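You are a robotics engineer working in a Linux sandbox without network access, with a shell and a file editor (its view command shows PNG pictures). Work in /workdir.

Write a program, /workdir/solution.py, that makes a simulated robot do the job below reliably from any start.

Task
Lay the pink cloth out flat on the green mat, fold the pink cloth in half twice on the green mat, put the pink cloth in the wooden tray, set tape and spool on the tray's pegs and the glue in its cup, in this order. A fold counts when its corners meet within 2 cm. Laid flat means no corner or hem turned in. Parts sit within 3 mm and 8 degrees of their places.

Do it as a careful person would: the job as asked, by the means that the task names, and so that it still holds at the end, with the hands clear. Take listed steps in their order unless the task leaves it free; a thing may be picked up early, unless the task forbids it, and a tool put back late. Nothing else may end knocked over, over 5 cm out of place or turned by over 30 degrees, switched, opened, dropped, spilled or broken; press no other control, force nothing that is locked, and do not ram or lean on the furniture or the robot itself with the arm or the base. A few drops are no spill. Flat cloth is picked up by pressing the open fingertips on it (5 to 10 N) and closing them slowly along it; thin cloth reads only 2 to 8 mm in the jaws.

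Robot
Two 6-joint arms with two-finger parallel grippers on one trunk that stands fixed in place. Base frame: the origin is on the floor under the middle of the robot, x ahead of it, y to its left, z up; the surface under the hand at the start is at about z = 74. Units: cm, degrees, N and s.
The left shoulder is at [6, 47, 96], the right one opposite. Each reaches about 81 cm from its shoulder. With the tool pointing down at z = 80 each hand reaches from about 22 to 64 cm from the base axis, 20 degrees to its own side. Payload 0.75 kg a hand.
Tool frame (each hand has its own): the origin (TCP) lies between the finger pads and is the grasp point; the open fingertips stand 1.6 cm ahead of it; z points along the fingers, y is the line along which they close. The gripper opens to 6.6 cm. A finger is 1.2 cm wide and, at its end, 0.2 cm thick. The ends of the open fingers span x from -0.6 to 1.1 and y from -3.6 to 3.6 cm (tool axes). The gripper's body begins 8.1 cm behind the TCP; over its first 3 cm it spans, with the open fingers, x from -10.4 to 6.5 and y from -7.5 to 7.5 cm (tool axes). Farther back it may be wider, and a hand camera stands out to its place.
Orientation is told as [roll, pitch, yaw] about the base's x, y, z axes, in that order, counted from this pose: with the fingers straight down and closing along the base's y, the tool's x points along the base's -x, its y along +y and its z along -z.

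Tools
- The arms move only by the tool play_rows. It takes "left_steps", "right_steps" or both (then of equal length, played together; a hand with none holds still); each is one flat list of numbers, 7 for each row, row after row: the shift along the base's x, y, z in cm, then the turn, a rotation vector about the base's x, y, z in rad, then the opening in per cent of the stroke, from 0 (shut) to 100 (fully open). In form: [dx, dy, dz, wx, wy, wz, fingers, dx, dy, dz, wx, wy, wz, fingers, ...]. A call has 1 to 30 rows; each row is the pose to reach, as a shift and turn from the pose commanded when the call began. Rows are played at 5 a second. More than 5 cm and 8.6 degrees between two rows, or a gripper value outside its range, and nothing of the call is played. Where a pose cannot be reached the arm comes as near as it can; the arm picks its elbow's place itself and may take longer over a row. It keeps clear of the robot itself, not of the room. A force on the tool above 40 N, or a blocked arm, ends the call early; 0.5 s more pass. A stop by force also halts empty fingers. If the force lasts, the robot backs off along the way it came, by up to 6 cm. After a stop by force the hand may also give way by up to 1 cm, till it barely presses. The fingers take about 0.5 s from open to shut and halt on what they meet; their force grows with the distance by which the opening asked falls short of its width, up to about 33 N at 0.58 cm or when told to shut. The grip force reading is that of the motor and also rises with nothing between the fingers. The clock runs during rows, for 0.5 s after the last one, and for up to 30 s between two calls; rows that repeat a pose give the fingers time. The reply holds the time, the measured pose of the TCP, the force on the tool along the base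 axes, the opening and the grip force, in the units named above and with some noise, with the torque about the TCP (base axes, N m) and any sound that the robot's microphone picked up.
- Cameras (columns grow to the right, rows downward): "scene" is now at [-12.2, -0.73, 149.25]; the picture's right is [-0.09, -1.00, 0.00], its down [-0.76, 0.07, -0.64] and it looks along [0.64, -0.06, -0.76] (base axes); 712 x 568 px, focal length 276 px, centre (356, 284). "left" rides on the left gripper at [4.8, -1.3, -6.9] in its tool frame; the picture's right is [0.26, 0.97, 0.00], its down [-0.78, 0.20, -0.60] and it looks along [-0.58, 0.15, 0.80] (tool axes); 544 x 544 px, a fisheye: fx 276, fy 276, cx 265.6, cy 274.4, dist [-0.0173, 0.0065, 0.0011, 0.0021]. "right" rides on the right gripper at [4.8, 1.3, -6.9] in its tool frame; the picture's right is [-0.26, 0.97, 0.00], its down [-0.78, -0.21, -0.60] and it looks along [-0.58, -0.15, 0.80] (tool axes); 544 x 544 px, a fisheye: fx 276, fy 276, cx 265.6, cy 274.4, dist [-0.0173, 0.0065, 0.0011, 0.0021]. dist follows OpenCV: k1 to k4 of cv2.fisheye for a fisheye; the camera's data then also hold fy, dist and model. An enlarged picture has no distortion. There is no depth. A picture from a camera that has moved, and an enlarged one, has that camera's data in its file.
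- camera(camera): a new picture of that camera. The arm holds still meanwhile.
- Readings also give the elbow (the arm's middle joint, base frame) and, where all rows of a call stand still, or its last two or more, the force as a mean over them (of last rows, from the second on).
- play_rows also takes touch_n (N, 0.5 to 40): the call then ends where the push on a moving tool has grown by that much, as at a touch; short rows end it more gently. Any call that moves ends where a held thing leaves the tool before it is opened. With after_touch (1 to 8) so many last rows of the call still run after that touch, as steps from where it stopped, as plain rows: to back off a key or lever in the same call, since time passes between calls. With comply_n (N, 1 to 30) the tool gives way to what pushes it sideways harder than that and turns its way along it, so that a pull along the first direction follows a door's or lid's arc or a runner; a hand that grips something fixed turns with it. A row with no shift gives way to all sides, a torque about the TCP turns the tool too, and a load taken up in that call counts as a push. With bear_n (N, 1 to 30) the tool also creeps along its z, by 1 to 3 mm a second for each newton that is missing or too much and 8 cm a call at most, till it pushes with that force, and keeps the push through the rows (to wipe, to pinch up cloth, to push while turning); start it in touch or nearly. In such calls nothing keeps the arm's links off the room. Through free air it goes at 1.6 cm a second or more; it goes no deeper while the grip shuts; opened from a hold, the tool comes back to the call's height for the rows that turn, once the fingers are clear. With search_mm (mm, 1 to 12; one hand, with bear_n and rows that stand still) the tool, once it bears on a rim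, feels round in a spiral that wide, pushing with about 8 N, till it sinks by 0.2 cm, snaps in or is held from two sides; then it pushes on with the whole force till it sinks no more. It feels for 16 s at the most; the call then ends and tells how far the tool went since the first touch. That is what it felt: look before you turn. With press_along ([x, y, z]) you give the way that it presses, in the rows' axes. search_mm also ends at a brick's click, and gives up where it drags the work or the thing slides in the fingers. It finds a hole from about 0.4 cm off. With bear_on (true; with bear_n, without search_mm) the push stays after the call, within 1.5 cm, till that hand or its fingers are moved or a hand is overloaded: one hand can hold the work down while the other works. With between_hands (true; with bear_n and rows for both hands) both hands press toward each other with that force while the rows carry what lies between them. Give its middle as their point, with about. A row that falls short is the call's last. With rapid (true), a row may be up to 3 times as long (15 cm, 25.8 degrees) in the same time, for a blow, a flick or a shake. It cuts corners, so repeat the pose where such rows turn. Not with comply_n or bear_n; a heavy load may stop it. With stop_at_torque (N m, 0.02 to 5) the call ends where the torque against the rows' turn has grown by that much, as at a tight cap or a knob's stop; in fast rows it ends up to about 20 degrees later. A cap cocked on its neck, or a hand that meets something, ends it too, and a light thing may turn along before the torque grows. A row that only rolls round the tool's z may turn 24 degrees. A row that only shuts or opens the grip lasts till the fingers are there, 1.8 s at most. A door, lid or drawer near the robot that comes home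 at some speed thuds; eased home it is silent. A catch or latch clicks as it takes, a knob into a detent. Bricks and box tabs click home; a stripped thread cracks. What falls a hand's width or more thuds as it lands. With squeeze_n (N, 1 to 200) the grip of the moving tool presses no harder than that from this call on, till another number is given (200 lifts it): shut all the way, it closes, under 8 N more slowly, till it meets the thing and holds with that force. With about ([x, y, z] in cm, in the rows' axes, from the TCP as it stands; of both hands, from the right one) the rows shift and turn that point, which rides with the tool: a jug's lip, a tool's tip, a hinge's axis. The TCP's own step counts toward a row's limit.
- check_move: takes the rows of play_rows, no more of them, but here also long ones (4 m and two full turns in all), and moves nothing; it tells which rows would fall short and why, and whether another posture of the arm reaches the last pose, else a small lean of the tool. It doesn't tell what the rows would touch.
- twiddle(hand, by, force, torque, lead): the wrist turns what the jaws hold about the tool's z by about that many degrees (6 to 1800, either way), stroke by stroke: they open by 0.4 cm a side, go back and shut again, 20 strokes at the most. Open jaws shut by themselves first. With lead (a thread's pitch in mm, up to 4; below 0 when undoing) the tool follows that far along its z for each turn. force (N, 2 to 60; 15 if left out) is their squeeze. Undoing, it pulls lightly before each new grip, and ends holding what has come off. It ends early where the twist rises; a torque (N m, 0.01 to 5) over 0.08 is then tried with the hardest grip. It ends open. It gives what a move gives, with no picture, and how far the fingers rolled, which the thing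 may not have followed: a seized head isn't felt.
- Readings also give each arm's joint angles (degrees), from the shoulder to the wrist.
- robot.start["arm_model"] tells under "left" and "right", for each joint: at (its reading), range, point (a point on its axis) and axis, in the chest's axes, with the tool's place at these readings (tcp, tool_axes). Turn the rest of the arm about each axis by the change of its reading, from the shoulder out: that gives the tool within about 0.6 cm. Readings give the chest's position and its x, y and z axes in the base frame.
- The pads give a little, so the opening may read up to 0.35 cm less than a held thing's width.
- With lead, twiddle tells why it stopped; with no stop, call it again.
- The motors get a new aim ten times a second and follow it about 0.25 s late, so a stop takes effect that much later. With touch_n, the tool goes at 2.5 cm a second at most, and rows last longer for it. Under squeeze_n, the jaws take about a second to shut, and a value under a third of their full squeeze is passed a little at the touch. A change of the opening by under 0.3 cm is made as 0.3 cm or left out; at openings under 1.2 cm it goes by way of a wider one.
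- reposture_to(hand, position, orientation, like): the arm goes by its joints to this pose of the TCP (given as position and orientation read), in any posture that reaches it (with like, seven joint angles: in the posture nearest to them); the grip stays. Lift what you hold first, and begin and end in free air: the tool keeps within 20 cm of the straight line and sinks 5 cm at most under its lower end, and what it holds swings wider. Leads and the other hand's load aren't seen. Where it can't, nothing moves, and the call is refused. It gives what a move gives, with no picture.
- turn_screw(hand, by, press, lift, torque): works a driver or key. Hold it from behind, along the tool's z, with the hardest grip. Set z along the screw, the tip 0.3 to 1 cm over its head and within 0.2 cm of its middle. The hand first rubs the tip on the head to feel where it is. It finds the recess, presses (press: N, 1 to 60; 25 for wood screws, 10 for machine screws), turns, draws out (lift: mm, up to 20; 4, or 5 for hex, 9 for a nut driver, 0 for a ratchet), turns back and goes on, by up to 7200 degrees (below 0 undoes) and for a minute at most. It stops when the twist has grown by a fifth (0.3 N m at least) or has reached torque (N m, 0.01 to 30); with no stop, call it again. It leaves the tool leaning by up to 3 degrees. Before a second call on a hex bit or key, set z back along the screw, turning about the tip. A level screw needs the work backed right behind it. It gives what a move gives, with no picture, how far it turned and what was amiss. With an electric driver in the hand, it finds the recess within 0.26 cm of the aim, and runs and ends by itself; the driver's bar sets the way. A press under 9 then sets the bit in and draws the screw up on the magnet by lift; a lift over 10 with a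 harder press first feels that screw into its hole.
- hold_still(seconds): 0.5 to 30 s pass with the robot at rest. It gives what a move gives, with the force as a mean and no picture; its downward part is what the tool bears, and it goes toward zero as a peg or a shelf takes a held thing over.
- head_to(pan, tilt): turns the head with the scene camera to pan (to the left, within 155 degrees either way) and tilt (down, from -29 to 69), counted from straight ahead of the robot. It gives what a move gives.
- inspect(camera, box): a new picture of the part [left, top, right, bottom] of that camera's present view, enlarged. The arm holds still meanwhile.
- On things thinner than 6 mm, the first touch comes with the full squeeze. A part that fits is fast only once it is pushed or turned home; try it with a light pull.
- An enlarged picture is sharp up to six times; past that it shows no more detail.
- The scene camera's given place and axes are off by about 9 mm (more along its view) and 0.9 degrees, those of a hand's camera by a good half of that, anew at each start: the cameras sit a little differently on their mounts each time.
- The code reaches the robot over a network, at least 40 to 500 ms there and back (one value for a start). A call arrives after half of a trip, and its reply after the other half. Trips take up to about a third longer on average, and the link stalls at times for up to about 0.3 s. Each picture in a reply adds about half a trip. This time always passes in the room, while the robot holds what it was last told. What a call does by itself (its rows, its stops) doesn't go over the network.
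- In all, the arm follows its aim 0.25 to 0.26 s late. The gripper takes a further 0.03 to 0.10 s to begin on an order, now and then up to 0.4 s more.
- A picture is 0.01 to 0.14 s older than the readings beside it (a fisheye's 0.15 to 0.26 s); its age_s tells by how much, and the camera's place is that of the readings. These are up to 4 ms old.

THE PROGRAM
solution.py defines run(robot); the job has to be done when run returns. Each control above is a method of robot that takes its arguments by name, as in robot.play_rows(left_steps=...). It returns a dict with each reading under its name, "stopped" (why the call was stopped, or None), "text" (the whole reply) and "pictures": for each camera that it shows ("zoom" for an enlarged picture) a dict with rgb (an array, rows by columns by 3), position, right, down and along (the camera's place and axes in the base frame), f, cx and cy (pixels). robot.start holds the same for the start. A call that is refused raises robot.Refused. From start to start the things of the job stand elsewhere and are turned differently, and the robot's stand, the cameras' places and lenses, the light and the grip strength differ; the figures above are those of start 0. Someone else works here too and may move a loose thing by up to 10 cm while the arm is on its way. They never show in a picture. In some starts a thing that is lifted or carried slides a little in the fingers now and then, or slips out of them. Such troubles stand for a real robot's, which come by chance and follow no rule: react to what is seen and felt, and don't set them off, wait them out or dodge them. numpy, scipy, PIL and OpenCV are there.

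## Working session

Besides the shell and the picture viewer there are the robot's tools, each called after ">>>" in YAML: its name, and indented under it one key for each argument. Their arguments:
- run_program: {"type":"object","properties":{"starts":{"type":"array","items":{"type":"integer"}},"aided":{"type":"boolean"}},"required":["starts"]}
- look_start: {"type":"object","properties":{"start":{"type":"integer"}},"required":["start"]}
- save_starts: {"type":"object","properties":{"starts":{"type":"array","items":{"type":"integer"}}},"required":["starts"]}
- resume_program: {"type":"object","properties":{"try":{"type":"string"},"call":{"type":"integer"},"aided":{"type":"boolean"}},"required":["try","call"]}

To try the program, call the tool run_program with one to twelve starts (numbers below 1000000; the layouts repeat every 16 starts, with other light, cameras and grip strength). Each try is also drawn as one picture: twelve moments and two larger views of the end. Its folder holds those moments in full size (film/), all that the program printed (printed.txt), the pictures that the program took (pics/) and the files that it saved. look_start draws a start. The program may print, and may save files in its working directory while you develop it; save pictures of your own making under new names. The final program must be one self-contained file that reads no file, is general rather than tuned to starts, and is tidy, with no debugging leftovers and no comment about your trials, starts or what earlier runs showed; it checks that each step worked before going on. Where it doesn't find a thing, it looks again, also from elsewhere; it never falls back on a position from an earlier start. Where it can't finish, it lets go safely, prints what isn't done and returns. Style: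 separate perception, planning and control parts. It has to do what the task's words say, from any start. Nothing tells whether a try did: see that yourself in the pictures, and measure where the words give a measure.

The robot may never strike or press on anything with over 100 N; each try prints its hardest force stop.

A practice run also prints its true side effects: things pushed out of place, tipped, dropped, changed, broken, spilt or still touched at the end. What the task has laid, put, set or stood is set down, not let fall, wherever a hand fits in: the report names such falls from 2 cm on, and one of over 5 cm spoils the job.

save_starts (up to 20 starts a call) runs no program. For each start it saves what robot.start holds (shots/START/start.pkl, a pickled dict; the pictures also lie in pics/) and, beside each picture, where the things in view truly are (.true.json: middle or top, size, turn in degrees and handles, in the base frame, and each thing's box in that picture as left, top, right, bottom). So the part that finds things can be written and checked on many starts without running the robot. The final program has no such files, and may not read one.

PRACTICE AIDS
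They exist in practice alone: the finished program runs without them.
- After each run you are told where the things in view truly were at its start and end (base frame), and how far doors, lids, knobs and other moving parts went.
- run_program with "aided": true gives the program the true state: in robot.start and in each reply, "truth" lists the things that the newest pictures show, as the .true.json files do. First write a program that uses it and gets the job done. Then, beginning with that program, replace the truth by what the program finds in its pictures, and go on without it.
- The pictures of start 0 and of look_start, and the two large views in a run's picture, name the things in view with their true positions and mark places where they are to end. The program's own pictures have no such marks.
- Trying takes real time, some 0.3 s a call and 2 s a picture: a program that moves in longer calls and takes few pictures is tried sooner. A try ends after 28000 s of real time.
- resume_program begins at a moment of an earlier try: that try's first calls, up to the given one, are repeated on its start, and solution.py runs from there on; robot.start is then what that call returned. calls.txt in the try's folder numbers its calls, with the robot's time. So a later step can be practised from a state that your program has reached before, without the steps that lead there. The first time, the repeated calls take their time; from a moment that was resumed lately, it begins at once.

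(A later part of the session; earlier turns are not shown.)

View /tmp/m.png

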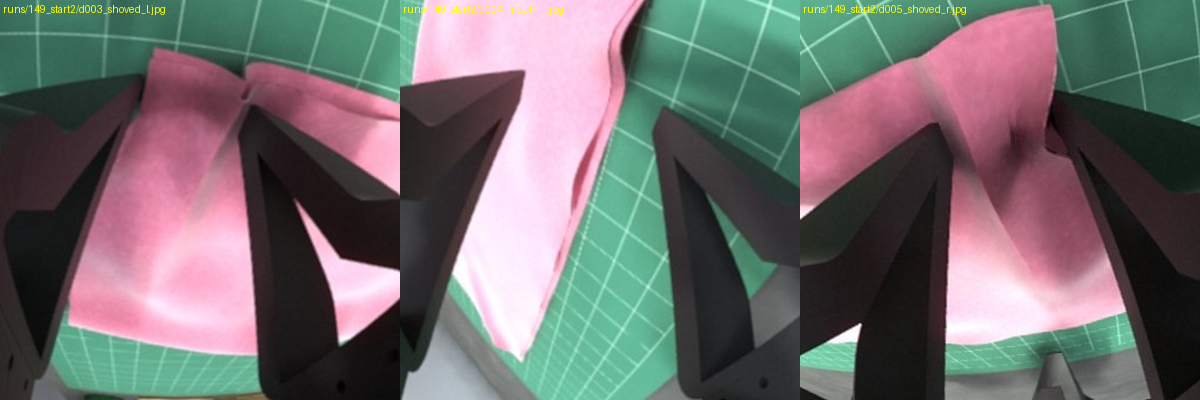

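```bash
cd /workdir; wc -l src/*.py; cat src/10_base.py src/40_arm.py
```

```text
   299 src/10_base.py
   243 src/20_cloth_vision.py
   174 src/30_part_vision.py
   178 src/40_arm.py
   262 src/50_plan.py
    59 src/55_part_plan.py
   316 src/60_control.py
   357 src/70_spread.py
   192 src/75_fold.py
   125 src/90_parts.py
    33 src/95_job.py
  2238 total
"""Spread, fold and stow a cloth, then set tape, spool and glue on the tray's fittings.

Parts: geometry, perception, arm model, planning, control, and the steps of the job.
Units are cm, degrees and N in the base frame; joint angles are in radians.
"""
import copy
import itertools
import math
from typing import NamedTuple

import cv2
import numpy as np
from scipy.optimize import least_squares
from scipy.spatial.transform import Rotation

SIDES = ("left", "right")
OTHER = {"left": "right", "right": "left"}
SIGN = {"left": 1.0, "right": -1.0}
UP = np.array([0.0, 0.0, 1.0])
DOWNWARD = [0, 0, -1]

TABLE_Z = 74.0
MAT_Z = 74.2
MAT_HALF = 23.0                  # the mat's lines are 2 cm apart and end 2 cm inside its edge
CLOTH = 35.0                     # the side of the square cloth
CLOTH_TIME = 2600.0              # seconds after which no new try at the cloth is begun
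STROKE = 6.6
TIP_AHEAD = 1.6                  # from the TCP to the fingertips
TIP_CORNER_X = 0.93              # tool x of the fingertip corner that the hand camera sees
TIPS = np.array([0.35, 0.0, TIP_AHEAD])
TOOL_DOWN = np.diag([-1.0, 1.0, -1.0])


class Trouble(Exception):
    """A step did not go as planned and has to be looked at again."""


class Spoilt(Exception):
    """The cloth has lost its shape or place and has to be spread out afresh."""


# ======================================================================== geometry

def norm(v):
    return float(np.linalg.norm(v))


def unit(v):
    return np.asarray(v, float) / max(norm(v), 1e-9)


def wrap(angle, period=360.0):
    return (angle + period / 2) % period - period / 2


def bearing(v):
    return math.degrees(math.atan2(v[1], v[0]))


def toward(angle):
    return np.array([math.cos(math.radians(angle)), math.sin(math.radians(angle))])


def cross2(a, b):
    return a[..., 0] * b[..., 1] - a[..., 1] * b[..., 0]


def at(xy, z):
    return np.array([xy[0], xy[1], z], float)


def turn(axes, angles):
    return Rotation.from_euler(axes, angles, degrees=True).as_matrix()


def turn_by(vector):
    return Rotation.from_rotvec(vector).as_matrix()


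def turn_vector(matrix):
    return Rotation.from_matrix(matrix).as_rotvec()


class Frame(NamedTuple):
    """A place and heading on the table."""
    origin: np.ndarray
    yaw: float

    def to_base(self, local):
        return np.asarray(local, float) @ turn("z", self.yaw)[:2, :2].T + self.origin

    def to_local(self, xy):
        return (np.asarray(xy, float)[..., :2] - self.origin) @ turn("z", self.yaw)[:2, :2]


class View:
    """A picture with its camera's lens and pose."""

    def __init__(self, picture):
        self.rgb = np.ascontiguousarray(picture["rgb"])
        self.p = np.array(picture["position"], float)
        axes = np.array([picture["right"], picture["down"], picture["along"]], float).T
        self.R = Rotation.from_matrix(axes).as_matrix()
        self.f = float(picture["f"])
        self.centre = np.array([picture["cx"], picture["cy"]], float) - 0.5
        fisheye = picture.get("model") == "fisheye"
        self.lens = [*np.asarray(picture["dist"], float)[::-1], 1.0] if fisheye else None

    def posed(self, p, R):
        view = copy.copy(self)
        view.p, view.R = p, R
        return view

    def rays(self, pixels):
        m = (np.asarray(pixels, float) - self.centre) / self.f
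        radius = np.maximum(np.linalg.norm(m, axis=-1, keepdims=True), 1e-9)
        angle = np.arctan(radius)
        if self.lens is not None:
            for _ in range(8):
                angle = radius / np.polyval(self.lens, angle * angle)
        return np.concatenate([m / radius * np.sin(angle), np.cos(angle)], -1) @ self.R.T

    def on_level(self, pixels, z):
        rays = self.rays(pixels)
        return (self.p + rays * ((z - self.p[2]) / np.minimum(rays[..., 2:], -1e-3)))[..., :2]

    def pixels(self, points):
        q = (np.asarray(points, float) - self.p) @ self.R
        if self.lens is None:
            return q[..., :2] / np.maximum(q[..., 2:], 1e-3) * self.f + self.centre
        radius = np.maximum(np.linalg.norm(q[..., :2], axis=-1, keepdims=True), 1e-9)
        angle = np.arctan2(radius, q[..., 2:])
        return q[..., :2] / radius * angle * np.polyval(self.lens, angle * angle) * self.f + self.centre

    def shows(self, points):
        """Which points lie within the picture, and within a fisheye's circle."""
        pixels = self.pixels(points)
        inside = np.all((pixels > 4) & (pixels < np.array(self.rgb.shape[1::-1]) - 5), -1)
        return inside & (self.lens is None or np.linalg.norm(pixels - self.centre, axis=-1) < 1.05 * self.f)

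    def sample(self, image, points):
        uv = self.pixels(points).astype(np.float32)
        return cv2.remap(image, uv[..., 0], uv[..., 1], cv2.INTER_LINEAR)


class TopView:
    """A square of one level, redrawn from above: far is up and left is left."""

    def __init__(self, view, centre, half, z, cell=0.1):
        self.corner, self.cell = np.asarray(centre[:2], float) + half, cell
        steps = np.arange(int(2 * half / cell)) * cell
        x, y = np.meshgrid(self.corner[0] - steps, self.corner[1] - steps, indexing="ij")
        self.points = np.stack([x, y, np.full_like(x, z)], -1)
        self.rgb = view.sample(view.rgb, self.points)

    def to_base(self, pixels):
        return self.corner - np.asarray(pixels, float)[..., ::-1] * self.cell

    def to_pixels(self, xy):
        return ((self.corner - np.asarray(xy, float)[..., :2]) / self.cell)[..., ::-1]


# ======================================================================== perception: mat and fingers

def colour_mask(rgb, hues, saturation, value, blur=1.0):
    """Pixels with a hue (0 to 180, may wrap round) in this range and enough colour and light."""
    h, s, v = cv2.split(cv2.cvtColor(cv2.GaussianBlur(rgb, (0, 0), blur), cv2.COLOR_RGB2HSV))
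    within = (h.astype(int) - hues[0]) % 180 <= (hues[1] - hues[0]) % 180
    return (within & (s >= saturation) & (v >= value)).astype(np.uint8)


def disc(size):
    return cv2.getStructuringElement(cv2.MORPH_ELLIPSE, (size, size))


def largest_contour(mask):
    contours, _ = cv2.findContours(mask, cv2.RETR_EXTERNAL, cv2.CHAIN_APPROX_NONE)
    return max(contours, key=cv2.contourArea) if contours else None


def mat_mask(rgb):
    return cv2.morphologyEx(colour_mask(rgb, (66, 95), 45, 35, 1.5), cv2.MORPH_CLOSE, disc(5))


def line_points(rgb):
    """Points on the mat's bright lines, with the lines' directions, in pixels."""
    light = np.log(cv2.GaussianBlur(rgb[..., :2].astype(np.float32).sum(2), (0, 0), 1.3) + 8)
    gx, gy = (cv2.Sobel(light, cv2.CV_32F, *order) / 8 for order in ((1, 0), (0, 1)))
    xx, xy, yy = (cv2.Sobel(light, cv2.CV_32F, *order) / 4 for order in ((2, 0), (1, 1), (0, 2)))
    spread = np.hypot((xx - yy) / 2, xy)
    across, along = (xx + yy) / 2 - spread, (xx + yy) / 2 + spread
    angle = 0.5 * np.arctan2(-2 * xy, yy - xx)
    offset = -(gx * np.cos(angle) + gy * np.sin(angle)) / np.minimum(across, -1e-6)
    crest = (across < -0.008) & (np.abs(along) < -0.25 * across) & (np.abs(offset) < 0.55)
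    v, u = np.nonzero(crest & (cv2.erode(mat_mask(rgb), disc(11)) > 0))
    keep = slice(None, None, max(1, len(u) // 2000))
    v, u = v[keep], u[keep]
    normal = np.c_[np.cos(angle[v, u]), np.sin(angle[v, u])]
    return np.c_[u, v] + normal * offset[v, u][:, None], normal[:, ::-1] * [1, -1]


def fit_grid(view, yaw, rough):
    """Camera pose from the mat's lines.

    Returns the camera's axes in the mat's frame, its place over the mat's middle modulo the
    2 cm pitch, and its height; None if too few lines fit. With rough, the given axes may be
    several degrees off.
    """
    pixels, tangents = line_points(view.rgb)
    to_mat = turn("z", -yaw)
    rays = view.rays(pixels) @ to_mat.T
    planes = np.cross(rays, view.rays(pixels + tangents) @ to_mat.T)
    steep = rays[:, 2] < -0.4
    rays, planes = rays[steep], planes[steep] / np.linalg.norm(planes[steep], axis=1, keepdims=True)
    if len(rays) < 150:
        return None

    def slant(w):
        turned = planes @ turn_by(w).T
        return turned[:, :2][np.arange(len(turned)), np.abs(turned[:, :2]).argmin(1)]

    w = np.zeros(3)
    for scale in (0.1, 0.03) if rough else ():
        w = least_squares(lambda w: np.r_[slant(w), 0.3 * w], w, loss="cauchy", f_scale=scale).x
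    straight = np.abs(slant(w)) < 0.12
    axis = np.abs((planes @ turn_by(w).T)[straight, :2]).argmax(1)
    rays = rays[straight]
    if min(axis.sum(), (1 - axis).sum()) < 50:
        return None
    weight = rays[:, 2] ** 2

    def slopes(w):
        turned = rays @ turn_by(w).T
        return turned[np.arange(len(rays)), axis] / -turned[:, 2]

    def misses(x):
        return wrap(x[5] * slopes(x[:3]) + x[3:5][axis] + 1.0, 2.0) * weight

    height = view.p[2] - MAT_Z
    heights = height + np.arange(-1.0, 1.0, 0.015) * (2.5 + 0.03 * height)
    waves = np.exp(1j * np.pi * heights[:, None] * slopes(w)) * weight
    sums = np.stack([waves[:, axis == k].sum(1) for k in (0, 1)], 1)
    best = np.abs(sums).sum(1).argmax()
    x = np.r_[w, 1.0 - np.angle(sums[best]) / np.pi, heights[best]]
    for scale in (0.2, 0.05):
        x = least_squares(misses, x, loss="cauchy", f_scale=scale).x
    if np.mean(np.abs(misses(x)) / weight < 0.15) < 0.8:
        return None
    return turn_by(x[:3]) @ to_mat @ view.R, x[3:5], x[5]


def find_mat(view):
    """The mat's frame, from its far and side edges: the robot may hide the near one."""
    top = TopView(view, (50.0, 0.0), 60.0, MAT_Z, 0.15)
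    contour = largest_contour(cv2.morphologyEx(mat_mask(top.rgb), cv2.MORPH_OPEN, disc(15)))
    if contour is None or cv2.contourArea(contour) * top.cell ** 2 < 1.5 * MAT_HALF ** 2:
        return None
    edge = top.to_base(contour[:, 0]).astype(np.float32)
    box = cv2.boxPoints(cv2.minAreaRect(edge))
    axes = Frame(np.zeros(2), wrap(bearing(box[1] - box[0]), 90.0))
    local = axes.to_local(edge)
    middle = [local[:, 0].max() - MAT_HALF, (local[:, 1].max() + local[:, 1].min()) / 2]
    return Frame(axes.to_base(middle), axes.yaw)


def locate_on_mat(view, mat):
    """The view with the camera pose that the mat's lines and edges give, or None."""
    fit = fit_grid(view, mat.yaw, rough=True)
    if fit is None:
        return None
    R, phase, height = fit
    guess = mat.to_local(view.p)
    guess = guess + wrap(phase - guess, 2.0)
    pixels = np.mgrid[4:view.rgb.shape[1]:4, 4:view.rgb.shape[0]:4].reshape(2, -1).T
    green = mat_mask(view.rgb)[pixels[:, 1], pixels[:, 0]] > 0
    lit = green | (view.rgb[pixels[:, 1], pixels[:, 0]].max(1) > 45)
    ground = view.posed(at(guess, height), R).on_level(pixels[lit], 0.0)
    shifts = np.array(list(itertools.product((-4.0, -2.0, 0.0, 2.0, 4.0), repeat=2)))
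    wrong = [np.sum((np.abs(ground + s).max(1) < MAT_HALF) != green[lit]) + 3 * s @ s for s in shifts]
    place = mat.to_base(guess + shifts[np.argmin(wrong)])
    return view.posed(at(place, MAT_Z + height), turn("z", mat.yaw) @ R)


def find_fingertips(view):
    """Pixels of the two open fingertips' corners; the view is posed in the tool frame."""
    light = np.log(cv2.GaussianBlur(view.rgb[..., 1], (0, 0), 0.8).astype(np.float32) + 12)
    light = np.clip((light - 2.4) * 80, 0, 255).astype(np.uint8)
    tips = []
    for sign in (-1, 1):
        corner = np.array([TIP_CORNER_X, sign * STROKE / 2, TIP_AHEAD])
        start = view.pixels(corner).round().astype(int) - 55
        window = light[start[1]:start[1] + 110, start[0]:start[0] + 110]
        _, dark = cv2.threshold(window, 0, 1, cv2.THRESH_BINARY_INV + cv2.THRESH_OTSU)
        edge = largest_contour(dark)[:, 0] + start
        outward = unit(view.pixels(corner + [0.1, -0.05 * sign, 0.05]) - view.pixels(corner))
        reach = edge @ outward
        tips.append(edge[reach > reach.max() - 1.0].mean(0) + 1.5 * outward)
    return np.array(tips)


# ======================================================================== arm model

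class Place(NamedTuple):
    """Where a hand is to be: its fingertips, its front's heading, and the fingers' tilt to the front and left."""
    p: np.ndarray
    heading: float
    tilt: float = 0.0
    roll: float = 0.0

    def moved(self, shift):
        return self._replace(p=self.p + shift)

    def at_height(self, z):
        return self._replace(p=at(self.p, z))


class Arm:
    """Kinematics of one arm, and the errors of its readings as learnt from views of the mat."""

    # Joint zeros (6), give under gravity (3), base shift (3), camera shift (3) and turn (3).
    USUAL = np.r_[np.radians([0, 1.0, -1.2, 0, 0, 0, -0.6, 1.9, 0.0]), np.zeros(9)]
    SPREAD = np.r_[np.radians([1.5, 1, 1, 4, 3, 4, 0.3, 0.4, 0.3]), 1.5, 1.5, 0.3, 0.7, 0.7, 0.9,
                   np.radians([0.4, 0.4, 0.4])]
    FRICTION = np.radians([0.22, 0.68, 0.52, 0.3, 0.42, 0.28])
    WRIST_REACH = 58.3
    MOST_SPIN = 145.0

    def __init__(self, side, start):
        model = start["arm_model"][side]
        points = np.array(model["point"], float)
        self.shoulder = np.array(start["chest position"], float) + points[1]
        self.upper, self.fore = norm(points[3] - points[1]), norm(points[5] - points[3])
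        self.hand = norm(np.array(model["tcp"]) - points[5])
        self.side = side
        p, R = self.read_pose(start)
        camera = View(start["pictures"][side])
        self.mount_p, self.mount_R = R.T @ (camera.p - p), R.T @ camera.R
        self.errors = self.USUAL.copy()
        self.sightings, self.tip_rays = [], []

    def read_pose(self, reply):
        return (np.array(reply[self.side + "_position"], float),
                turn("xyz", reply[self.side + "_orientation"]) @ TOOL_DOWN)

    def forward(self, q):
        q = np.asarray(q, float)
        waist, upper, fore = q[..., 0], q[..., 1], q[..., 1] + q[..., 2]
        R = (Rotation.from_euler("ZY", np.stack([waist, fore], -1))
             * Rotation.from_euler("ZYZ", q[..., 3:])).as_matrix()
        out = self.upper * np.sin(upper) + self.fore * np.sin(fore)
        rise = self.upper * np.cos(upper) + self.fore * np.cos(fore)
        wrist = self.shoulder + np.stack([out * np.cos(waist), out * np.sin(waist), rise], -1)
        return wrist + self.hand * R[..., 2], R

    def inverse(self, p, R):
        wrist = p - self.hand * R[:, 2] - self.shoulder
        a, b = self.upper, self.fore
        d = min(norm(wrist), a + b - 0.3)
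        waist = math.atan2(wrist[1], wrist[0])
        upper = math.atan2(norm(wrist[:2]), wrist[2]) - math.acos((a * a + d * d - b * b) / (2 * a * d))
        elbow = math.pi - math.acos((a * a + b * b - d * d) / (2 * a * b))
        forearm = Rotation.from_euler("ZY", [waist, upper + elbow])
        return np.r_[waist, upper, elbow, (forearm.inv() * Rotation.from_matrix(R)).as_euler("ZYZ")]

    def deviation(self, q, errors):
        """True minus read joint angles."""
        fore = q[..., 1] + q[..., 2]
        hand = 8.0 * np.sin(fore + q[..., 4])
        elbow = self.fore * np.sin(fore) + hand
        shoulder = self.upper * np.sin(q[..., 1]) + elbow
        zero = np.zeros_like(hand)
        give = np.stack([zero, errors[6] * shoulder, errors[7] * elbow, zero, errors[8] * hand, zero], -1)
        return errors[:6] + give / 50.0

    def true_pose(self, q, errors=None):
        errors = self.errors if errors is None else errors
        p, R = self.forward(q + self.deviation(q, errors))
        return p + errors[9:12], R

    def camera_pose(self, q, errors):
        p, R = self.true_pose(q, errors)
        return p + R @ (self.mount_p + errors[12:15]), R @ turn_by(errors[15:]) @ self.mount_R

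    def joints_for(self, place):
        """The joint readings at which the hand truly is at this place."""
        R = self.rotation(place)
        q = self.inverse(place.p - R @ TIPS - self.errors[9:12], R)
        return q - self.deviation(q, self.errors)

    def joints_at(self, view):
        R = view.R @ self.mount_R.T
        return self.inverse(view.p - R @ self.mount_p, R)

    def corrected(self, view):
        return view.posed(*self.camera_pose(self.joints_at(view), self.errors))

    def learn_fingertips(self, view):
        in_tool = view.posed(self.mount_p, self.mount_R)
        self.tip_rays.append(in_tool.rays(find_fingertips(in_tool)))

    def learn(self, view, located):
        """Take in one picture whose true camera pose is known, and fit the errors anew."""
        self.sightings.append((self.joints_at(view), located.p, located.R))
        q, places, axes = (np.array(column) for column in zip(*self.sightings))
        tips = np.array([[TIP_CORNER_X, sign * STROKE / 2, TIP_AHEAD] for sign in (-1, 1)])
        rays = np.median(self.tip_rays, 0) if self.tip_rays else np.zeros((2, 3))

        def misfit(x):
            errors = self.USUAL + x * self.SPREAD
            p, R = self.camera_pose(q, errors)
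            tip_miss = np.cross(rays @ turn_by(errors[15:]).T, tips - self.mount_p - errors[12:15])
            return np.r_[(p - places).ravel() / 0.06, turn_vector(R @ axes.transpose(0, 2, 1)).ravel() / 0.002,
                         tip_miss.ravel() / 0.03, x]

        start = (self.errors - self.USUAL) / self.SPREAD
        self.errors = self.USUAL + least_squares(misfit, start, loss="soft_l1", f_scale=3.0).x * self.SPREAD

    def azimuth(self, p):
        return bearing(np.asarray(p[:2]) - self.shoulder[:2])

    def spin(self, p, heading):
        return wrap(heading - self.azimuth(p))

    def track(self, start, end, turning, count):
        """Joint readings along a straight way on which the hand turns by this much against the arm."""
        places = []
        for u in np.linspace(0.0, 1.0, count):
            p = start.p + u * (end.p - start.p)
            heading = self.azimuth(p) + self.spin(start.p, start.heading) + u * turning
            places.append(Place(p, heading, *(start[2:] + u * np.subtract(end[2:], start[2:]))))
        return np.unwrap([self.joints_for(place) for place in places], axis=0)

    def way_round(self, start, end):
        """The turn from one heading to another that keeps the last joint within its range."""
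        short = wrap(self.spin(end.p, end.heading) - self.spin(start.p, start.heading))
        last = self.track(start, end, short, 5)[-1, 5]
        return short if abs(last) <= math.pi else short + math.copysign(360.0, last)

    def allowed(self, place):
        """The place with the nearest heading that the wrist's last joint can take."""
        spin = np.clip(self.spin(place.p, place.heading), -self.MOST_SPIN, self.MOST_SPIN)
        return place._replace(heading=self.azimuth(place.p) + spin)

    def upright(self, place):
        """The place with the fingers turned straight down, and its heading kept as far as the last joint allows."""
        last = math.degrees(self.joints_for(place)[5])
        spin = wrap(self.spin(place.p, place.heading) + last) - last
        return Place(place.p, self.azimuth(place.p) + np.clip(spin, -self.MOST_SPIN, self.MOST_SPIN))

    def overreach(self, p, fingers):
        """How far the wrist would be beyond its reach with the fingers pointing this way."""
        wrist = p - (self.hand + TIP_AHEAD) * fingers - self.errors[9:12]
        return np.linalg.norm(wrist - self.shoulder, axis=-1) - self.WRIST_REACH

    def rotation(self, place):
        """The tool's axes at a place, leaning outward by as much as the reach demands."""
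        R = turn("ZYX", [place.heading, -place.tilt, place.roll]) @ TOOL_DOWN
        if self.overreach(place.p, R[:, 2]) <= 0:
            return R
        axis = at(toward(self.azimuth(place.p) - 90.0), 0.0)
        leans = turn_by(np.radians(np.arange(0.0, 85.0, 0.5))[:, None] * axis) @ R
        beyond = np.maximum(self.overreach(place.p, leans[:, :, 2]), 0.0)
        return leans[beyond.argmin()]

    def can_take(self, *places):
        """Whether the hand can go through these places with its wrist well within reach and range."""
        if self.overreach(places[0].p, turn("ZYX", [places[0].heading, -places[0].tilt, places[0].roll]) @ -UP) > 1.5:
            return False
        twist, bend, spin = np.degrees(np.unwrap([self.joints_for(place)[3:] for place in places], axis=0)).T
        return max(abs(twist)) < 110.0 and 14.0 < min(bend) and max(bend) < 120.0 and max(abs(spin)) < 168.0

    def level_tilt(self, p, heading):
        """The least tilt that reaches p with both fingertips equally high, or None."""
        for tilt in sorted(range(-34, 45, 2), key=abs):
            if self.overreach(p, turn("ZY", [heading, -tilt]) @ -UP) <= -0.2:
                return float(tilt)
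        return None
```

```bash
cd /workdir; cat src/50_plan.py
```

```text
# ======================================================================== planning: cloth

PINCH_WIDTH = 6.2
ARCH_WIDTH = 2.4                 # the fingers close to this to raise an arch
BLADE_WIDTH = 4.2                # their opening while one of them slips under it
ARCH_BERTH = 5.5                 # from a corner to the arch
ARCH_INSET = 2.2                 # from the edge to the fingertips that raise it
PINCH_BERTH = 8.0                # a pinch that is nearer to a corner may leave it curled
BITE = 2.4                       # from the edge to the fingertips that hold it
AIM_LOOSE = True
TAIL = 2.0                       # from the corner, along the edge, to fingertips that hold it by its faces
LOOSE_TAIL = 3.0                 # the same at the corner of a flap, which may be curled
ASKEW_TAIL = 7.0                 # the same where a diagonal is to be missed, so that the other corners hang apart
LEAN = 45.0


class Nook(NamedTuple):
    """A corner of the cloth and one of its two edges: the way along that edge, and the way inward from it."""
    xy: np.ndarray
    along: np.ndarray
    inward: np.ndarray

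    def point(self, along, depth):
        return self.xy + along * self.along + depth * self.inward


def nook_at(outline, corner, way, distance):
    """The edge that leaves a corner counter-clockwise (1) or clockwise (-1), as it runs at about this distance."""
    edge = np.roll(outline.points, -np.linalg.norm(outline.points - corner.xy, axis=1).argmin(), 0)[::way]
    lengths = np.linalg.norm(edge - corner.xy, axis=1)
    near, far = (edge[np.argmax(lengths > distance + k * PINCH_WIDTH / 2)] for k in (-1, 1))
    along = unit(far - near)
    return Nook(near + along * ((corner.xy - near) @ along), along, toward(bearing(along) + way * 90.0))


def near_nook(sheet, side):
    """The near corner of a rectangle on this hand's side, with its side edge."""
    near, far, edge = (1, 0, 0) if side == "left" else (2, 3, 2)
    return Nook(sheet.corners[near], unit(sheet.corners[far] - sheet.corners[near]), sheet.inwards[edge])


def standing_on(xy, heading, tilt):
    """The place at which the fingertips' lowest edge touches the mat at this point."""
    edge = turn("ZY", [heading, -tilt]) @ TOOL_DOWN @ [0.55 * np.clip(tilt / 6.0, -1.0, 1.0), 0.0, 0.0]
    return Place(at(xy, MAT_Z) - edge, heading, tilt)


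def plan_touch(arm, xy, heading):
    """The most upright place with both fingertips on the mat about this point, or None if it is out of reach."""
    tilt = arm.level_tilt(at(xy, MAT_Z + 3.0), heading)
    if tilt is None or abs(arm.spin(xy, heading)) > Arm.MOST_SPIN:
        return None
    return standing_on(xy, heading, tilt)


class Blade(NamedTuple):
    """A hand that is rolled over to one side, so that its lower finger can slide under the cloth."""
    arm: Arm
    heading: float
    roll: float

    def place(self, xy, height, width):
        """The hand's place with its lower fingertip this high over a point of the mat."""
        place = Place(at(xy, MAT_Z + height), self.heading, 0.0, self.roll)
        R = self.arm.rotation(place)
        return place.moved(R[:, 1] * np.sign(R[2, 1]) * width / 2 + 0.6 * abs(R[2, 0]) * UP)


def blade_toward(arm, way, roll):
    """The blade whose fingers point along this bearing."""
    return Blade(arm, way - math.copysign(90.0, roll), roll)


class Stroke(NamedTuple):
    """The way on which a blade's lower finger crosses the cloth's edge at this point, along a floor at this level."""
    blade: Blade
    edge: np.ndarray
    inward: np.ndarray
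    floor: float

    def crossing_angle(self):
        return wrap(bearing(self.inward) - self.blade.arm.azimuth(self.edge))

    def skim(self):
        """How high the finger is told to be. Pushing straight out from its shoulder, the arm would dig it in."""
        return np.interp(abs(self.crossing_angle()), (40.0, 52.0), (0.35, 0.17))

    def point(self, depth):
        """The way slants so as to run across the arm."""
        slant = math.copysign(np.clip(85.0 - abs(self.crossing_angle()), 0.0, 38.0), self.crossing_angle())
        return self.edge + depth * toward(bearing(self.inward) + slant) / math.cos(math.radians(slant))

    def place(self, depth, height, width):
        return self.blade.place(self.point(depth), self.floor - MAT_Z + height, width)


class Grip(NamedTuple):
    """How a hand takes the cloth: it presses its open fingertips on it at stand, and closes them.

    With no blade that is a pinch. With one it only raises an arch in the edge; the blade then slips
    under the arch and along to the corner, and holds that by its faces, which leaves no crease.
    """
    side: str
    stand: Place
    cost: float = 0.0
    nook: Nook = None
    blade: Blade = None
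    tail: float = TAIL
    exact: bool = False          # whether the hand camera is to guide it to the corner

    def costing(self, more):
        return self._replace(cost=self.cost + more)

    def resembles(self, other):
        return (self.side == other.side and bool(self.blade) == bool(other.blade)
                and norm(self.stand.p - other.stand.p) < 3.5 and self.nook.inward @ other.nook.inward > 0.7)


def cheapest(grips):
    return min(filter(None, grips), key=lambda grip: grip.cost, default=None)


def plan_pinch(room, outline, nook, distance, inset=BITE, swings=(0, 180, 20, -20, 160, -160)):
    """The pinch that closes along a nook's edge, this far from its corner, or None."""
    def fingertips(shift):
        return [nook.point(distance + k * PINCH_WIDTH / 2, shift) for k in (-1, 1)]

    def depth(shift):
        return min(inset, *map(outline.depth, fingertips(shift)))

    arm, shift = room.arm, max(np.arange(1.0, 6.0, 0.1), key=lambda s: depth(s) - 0.1 * s)
    cost = 6.0 * outline.roughness([nook.xy, *fingertips(shift)], 1.0) + 3.0 * max(1.5 - depth(shift), 0.0)
    stands = [plan_touch(arm, nook.point(distance, shift), bearing(nook.inward) + swing) for swing in swings]
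    return cheapest(Grip(arm.side, stand, cost + (abs(stand.tilt) + abs(arm.spin(stand.p, stand.heading)) / 4.0
                                                  + 8.0 * rank) / 40.0, nook)
                    for rank, stand in enumerate(stands) if stand and room.hand_clearance(stand, PINCH_WIDTH) > 0.3)


def plan_bite(room, outline, nook, berth=ARCH_BERTH, tail=TAIL, either_way=False):
    """The grip on a nook's edge by its faces, or None. The hand leans to its own side, unless either way will do."""
    arch = plan_pinch(room, outline, nook, berth, ARCH_INSET, (0, 180, 15, -15, 165, -165))
    if arch is None or outline.depth(nook.point(berth, -3.0)) > -1.5:
        return None
    own, exact = -SIGN[arch.side], tail == TAIL
    tail = next((t for t in np.arange(tail, berth, 0.3) if outline.depth(nook.point(t, BITE)) > 1.3), berth)
    rolls = [own * LEAN, own * (LEAN - 9.0)] + [-own * LEAN, -own * (LEAN - 9.0), own * (LEAN - 15.0)] * either_way
    for swing, roll in itertools.product((0.0, 15.0, -15.0, 30.0, -30.0), rolls):
        blade = blade_toward(room.arm, bearing(nook.inward) + swing, roll)
        mouth, corner = blade.place(nook.point(berth, -2.0), 0.1, BLADE_WIDTH), blade.place(nook.point(tail, BITE), 0.6, 1.0)
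        rising = [corner.moved(9.0 * u * UP)._replace(roll=(1.0 - u) * roll) for u in (0.3, 0.6, 1.0)]
        if (room.arm.can_take(corner, *rising) and room.arm.can_take(mouth)
                and min(room.hand_clearance(place, BLADE_WIDTH) for place in (mouth, corner)) > 0.3):
            return arch._replace(blade=blade, tail=tail, exact=exact).costing(abs(swing) / 30.0 + (LEAN - abs(roll)) / 20.0)
    return None


def leaning_apart(grip, berth):
    """The grip for a narrow strip, where the hands must lean apart; that makes the fingertips creep inward."""
    return grip._replace(stand=standing_on(grip.nook.point(berth, ARCH_INSET - 0.6), bearing(grip.nook.inward), 33.0))


def corner_grips(room, outline, corner, tail, cost):
    """The best grip by the faces and the best pinch on each edge of a loose corner; a pinch may catch other layers."""
    def bite(way, berth):
        grip = plan_bite(room, outline, nook_at(outline, corner, way, berth), berth, tail, either_way=True)
        return grip and grip.costing(0.2 * (berth - ARCH_BERTH))

    def pinch(way, berth):
        grip = plan_pinch(room, outline, nook_at(outline, corner, way, berth), berth)
        return grip and grip.costing(4.0 + 0.5 * (PINCH_BERTH - berth))

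    grips = [cheapest(bite(way, berth) for berth in {max(ARCH_BERTH, tail), ASKEW_TAIL}) for way in (1, -1)]
    grips += [cheapest(pinch(way, berth) for berth in (PINCH_BERTH, PINCH_BERTH - 2.0)) for way in (1, -1)]
    return [grip.costing(cost + max(corner.angle - 95.0, 0.0) / 20.0) for grip in grips if grip]


def heap_grips(room, outline, preferred):
    """Grips on a heap; smooth flaps that stand out cost least, as do those in the preferred direction."""
    def cost(corner):
        offset = corner.xy - outline.middle
        return max(corner.angle - 70.0, 0.0) / 40.0 - 0.1 * norm(offset) - 0.2 * offset @ preferred

    corners = sorted(outline.corners(150.0), key=cost)[:5] or [outline.farthest(lambda p: -p[:, 0])]
    return [grip for corner in corners for grip in corner_grips(room, outline, corner, LOOSE_TAIL, cost(corner))]


def far_tip(outline, held):
    return outline.farthest(lambda p: np.linalg.norm(p - held, axis=1))


def tip_grips(room, outline, held, tail):
    """Grips on the corners of a trail that lie farthest from where it was held."""
    tip = far_tip(outline, held)
    corners = [tip] + [corner for corner in outline.corners() if norm(corner.xy - tip.xy) > 3.0]
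    shortfalls = [norm(tip.xy - held) - norm(corner.xy - held) for corner in corners]
    return [grip for corner, short in zip(corners, shortfalls) if short < 4.0
            for grip in corner_grips(room, outline, corner, tail, 0.6 * short)]


def trailing_grips(room, outline, held, other):
    """Grips on the corners of a cloth laid down from two points; best is a neighbour of the corner still held."""
    along = unit(other - held)
    deepest = np.abs(cross2(along, outline.points - held)).max()
    grips = []
    for corner in outline.corners(155.0):
        offset = corner.xy - held
        depth, beyond = abs(cross2(along, offset)), max(norm(offset) - CLOTH, 0.0)
        if norm(offset) > 17.0 and depth > 0.6 * deepest:
            cost = 0.2 * (offset @ along) + 0.6 * (deepest - depth) + 1.2 * beyond
            grips += corner_grips(room, outline, corner, ASKEW_TAIL if beyond > 2.0 else LOOSE_TAIL, cost)
    return grips or tip_grips(room, outline, held, LOOSE_TAIL)


def open_ends(outline):
    """The hems that are likely to be whole ends, each with the bearing that it faces.

    The far end is where the hands let go last; unless the cloth is nearly open, its edge is a crease.
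    """
    ends = [(wrap(bearing(hem.second.xy - hem.first.xy) - 90.0), hem) for hem in find_hems(outline) if hem.doubt < 11.0]
    return [(facing, hem) for facing, hem in ends if abs(facing) > 60.0 or outline.area > 0.85 * CLOTH ** 2]


def arms_clear(rooms, grips):
    """Whether each of two hands keeps clear of the other one and of its forearm."""
    return all(norm((other.stand.p - u * own.stand.p - (1.0 - u) * rooms[own.side].arm.shoulder)[:2]) > 10.5 + 10.0 * u
               for own, other in (grips, grips[::-1]) for u in np.linspace(0.5, 1.0, 6))


def end_grips(rooms, outline, misses):
    """A pair of grips on the side hems at one end of the cloth, or None; best is the near end, taken by its faces.

    After a miss the spot changes, and after two the kind of grip or the end.
    """
    options = []
    for facing, hem in open_ends(outline):
        corners = [(hem.first, -1), (hem.second, 1)][::1 if abs(facing) > 60.0 else -1]
        awkward = np.interp(abs(facing), (20.0, 90.0, 160.0), (2.5, 5.0, 0.0))
        bites, pinches = [], []
        for side, (corner, way) in zip(SIDES, corners):
            berth = max(ARCH_BERTH, 1.4 * corner.cut + 3.3) + 1.4 * (misses % 2)
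            bites.append(plan_bite(rooms[side], outline, nook_at(outline, corner, way, berth), berth))
            berth = max(PINCH_BERTH, berth)
            pinches.append(plan_pinch(rooms[side], outline, nook_at(outline, corner, way, berth), berth))
        options += [(hem.doubt + awkward + extra + sum(grip.cost for grip in grips), grips)
                    for extra, grips in ((0.0, bites), (6.0, pinches)) if all(grips) and arms_clear(rooms, grips)]
    options.sort(key=lambda option: option[0])
    return options[misses // 2][1] if misses // 2 < len(options) else None


def room_on_mat(mat, handy, half_size):
    """The middle, nearest to a handy point, for a thing that is to lie well within the mat."""
    room = MAT_HALF - 2.5 - np.asarray(half_size)
    return mat.to_base(np.clip(mat.to_local(handy), -room, room))


def sideways_place(side, p, heading, phase):
    """A hand that leans to its own side, and is turned about its fingers by phase, its top going forward."""
    R = turn("ZYX", [heading, 0.0, -SIGN[side] * LEAN]) @ TOOL_DOWN @ turn("z", -SIGN[side] * phase)
    heading, pitch, roll = Rotation.from_matrix(R @ TOOL_DOWN).as_euler("ZYX", degrees=True)
    return Place(p, heading, -pitch, roll)
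```

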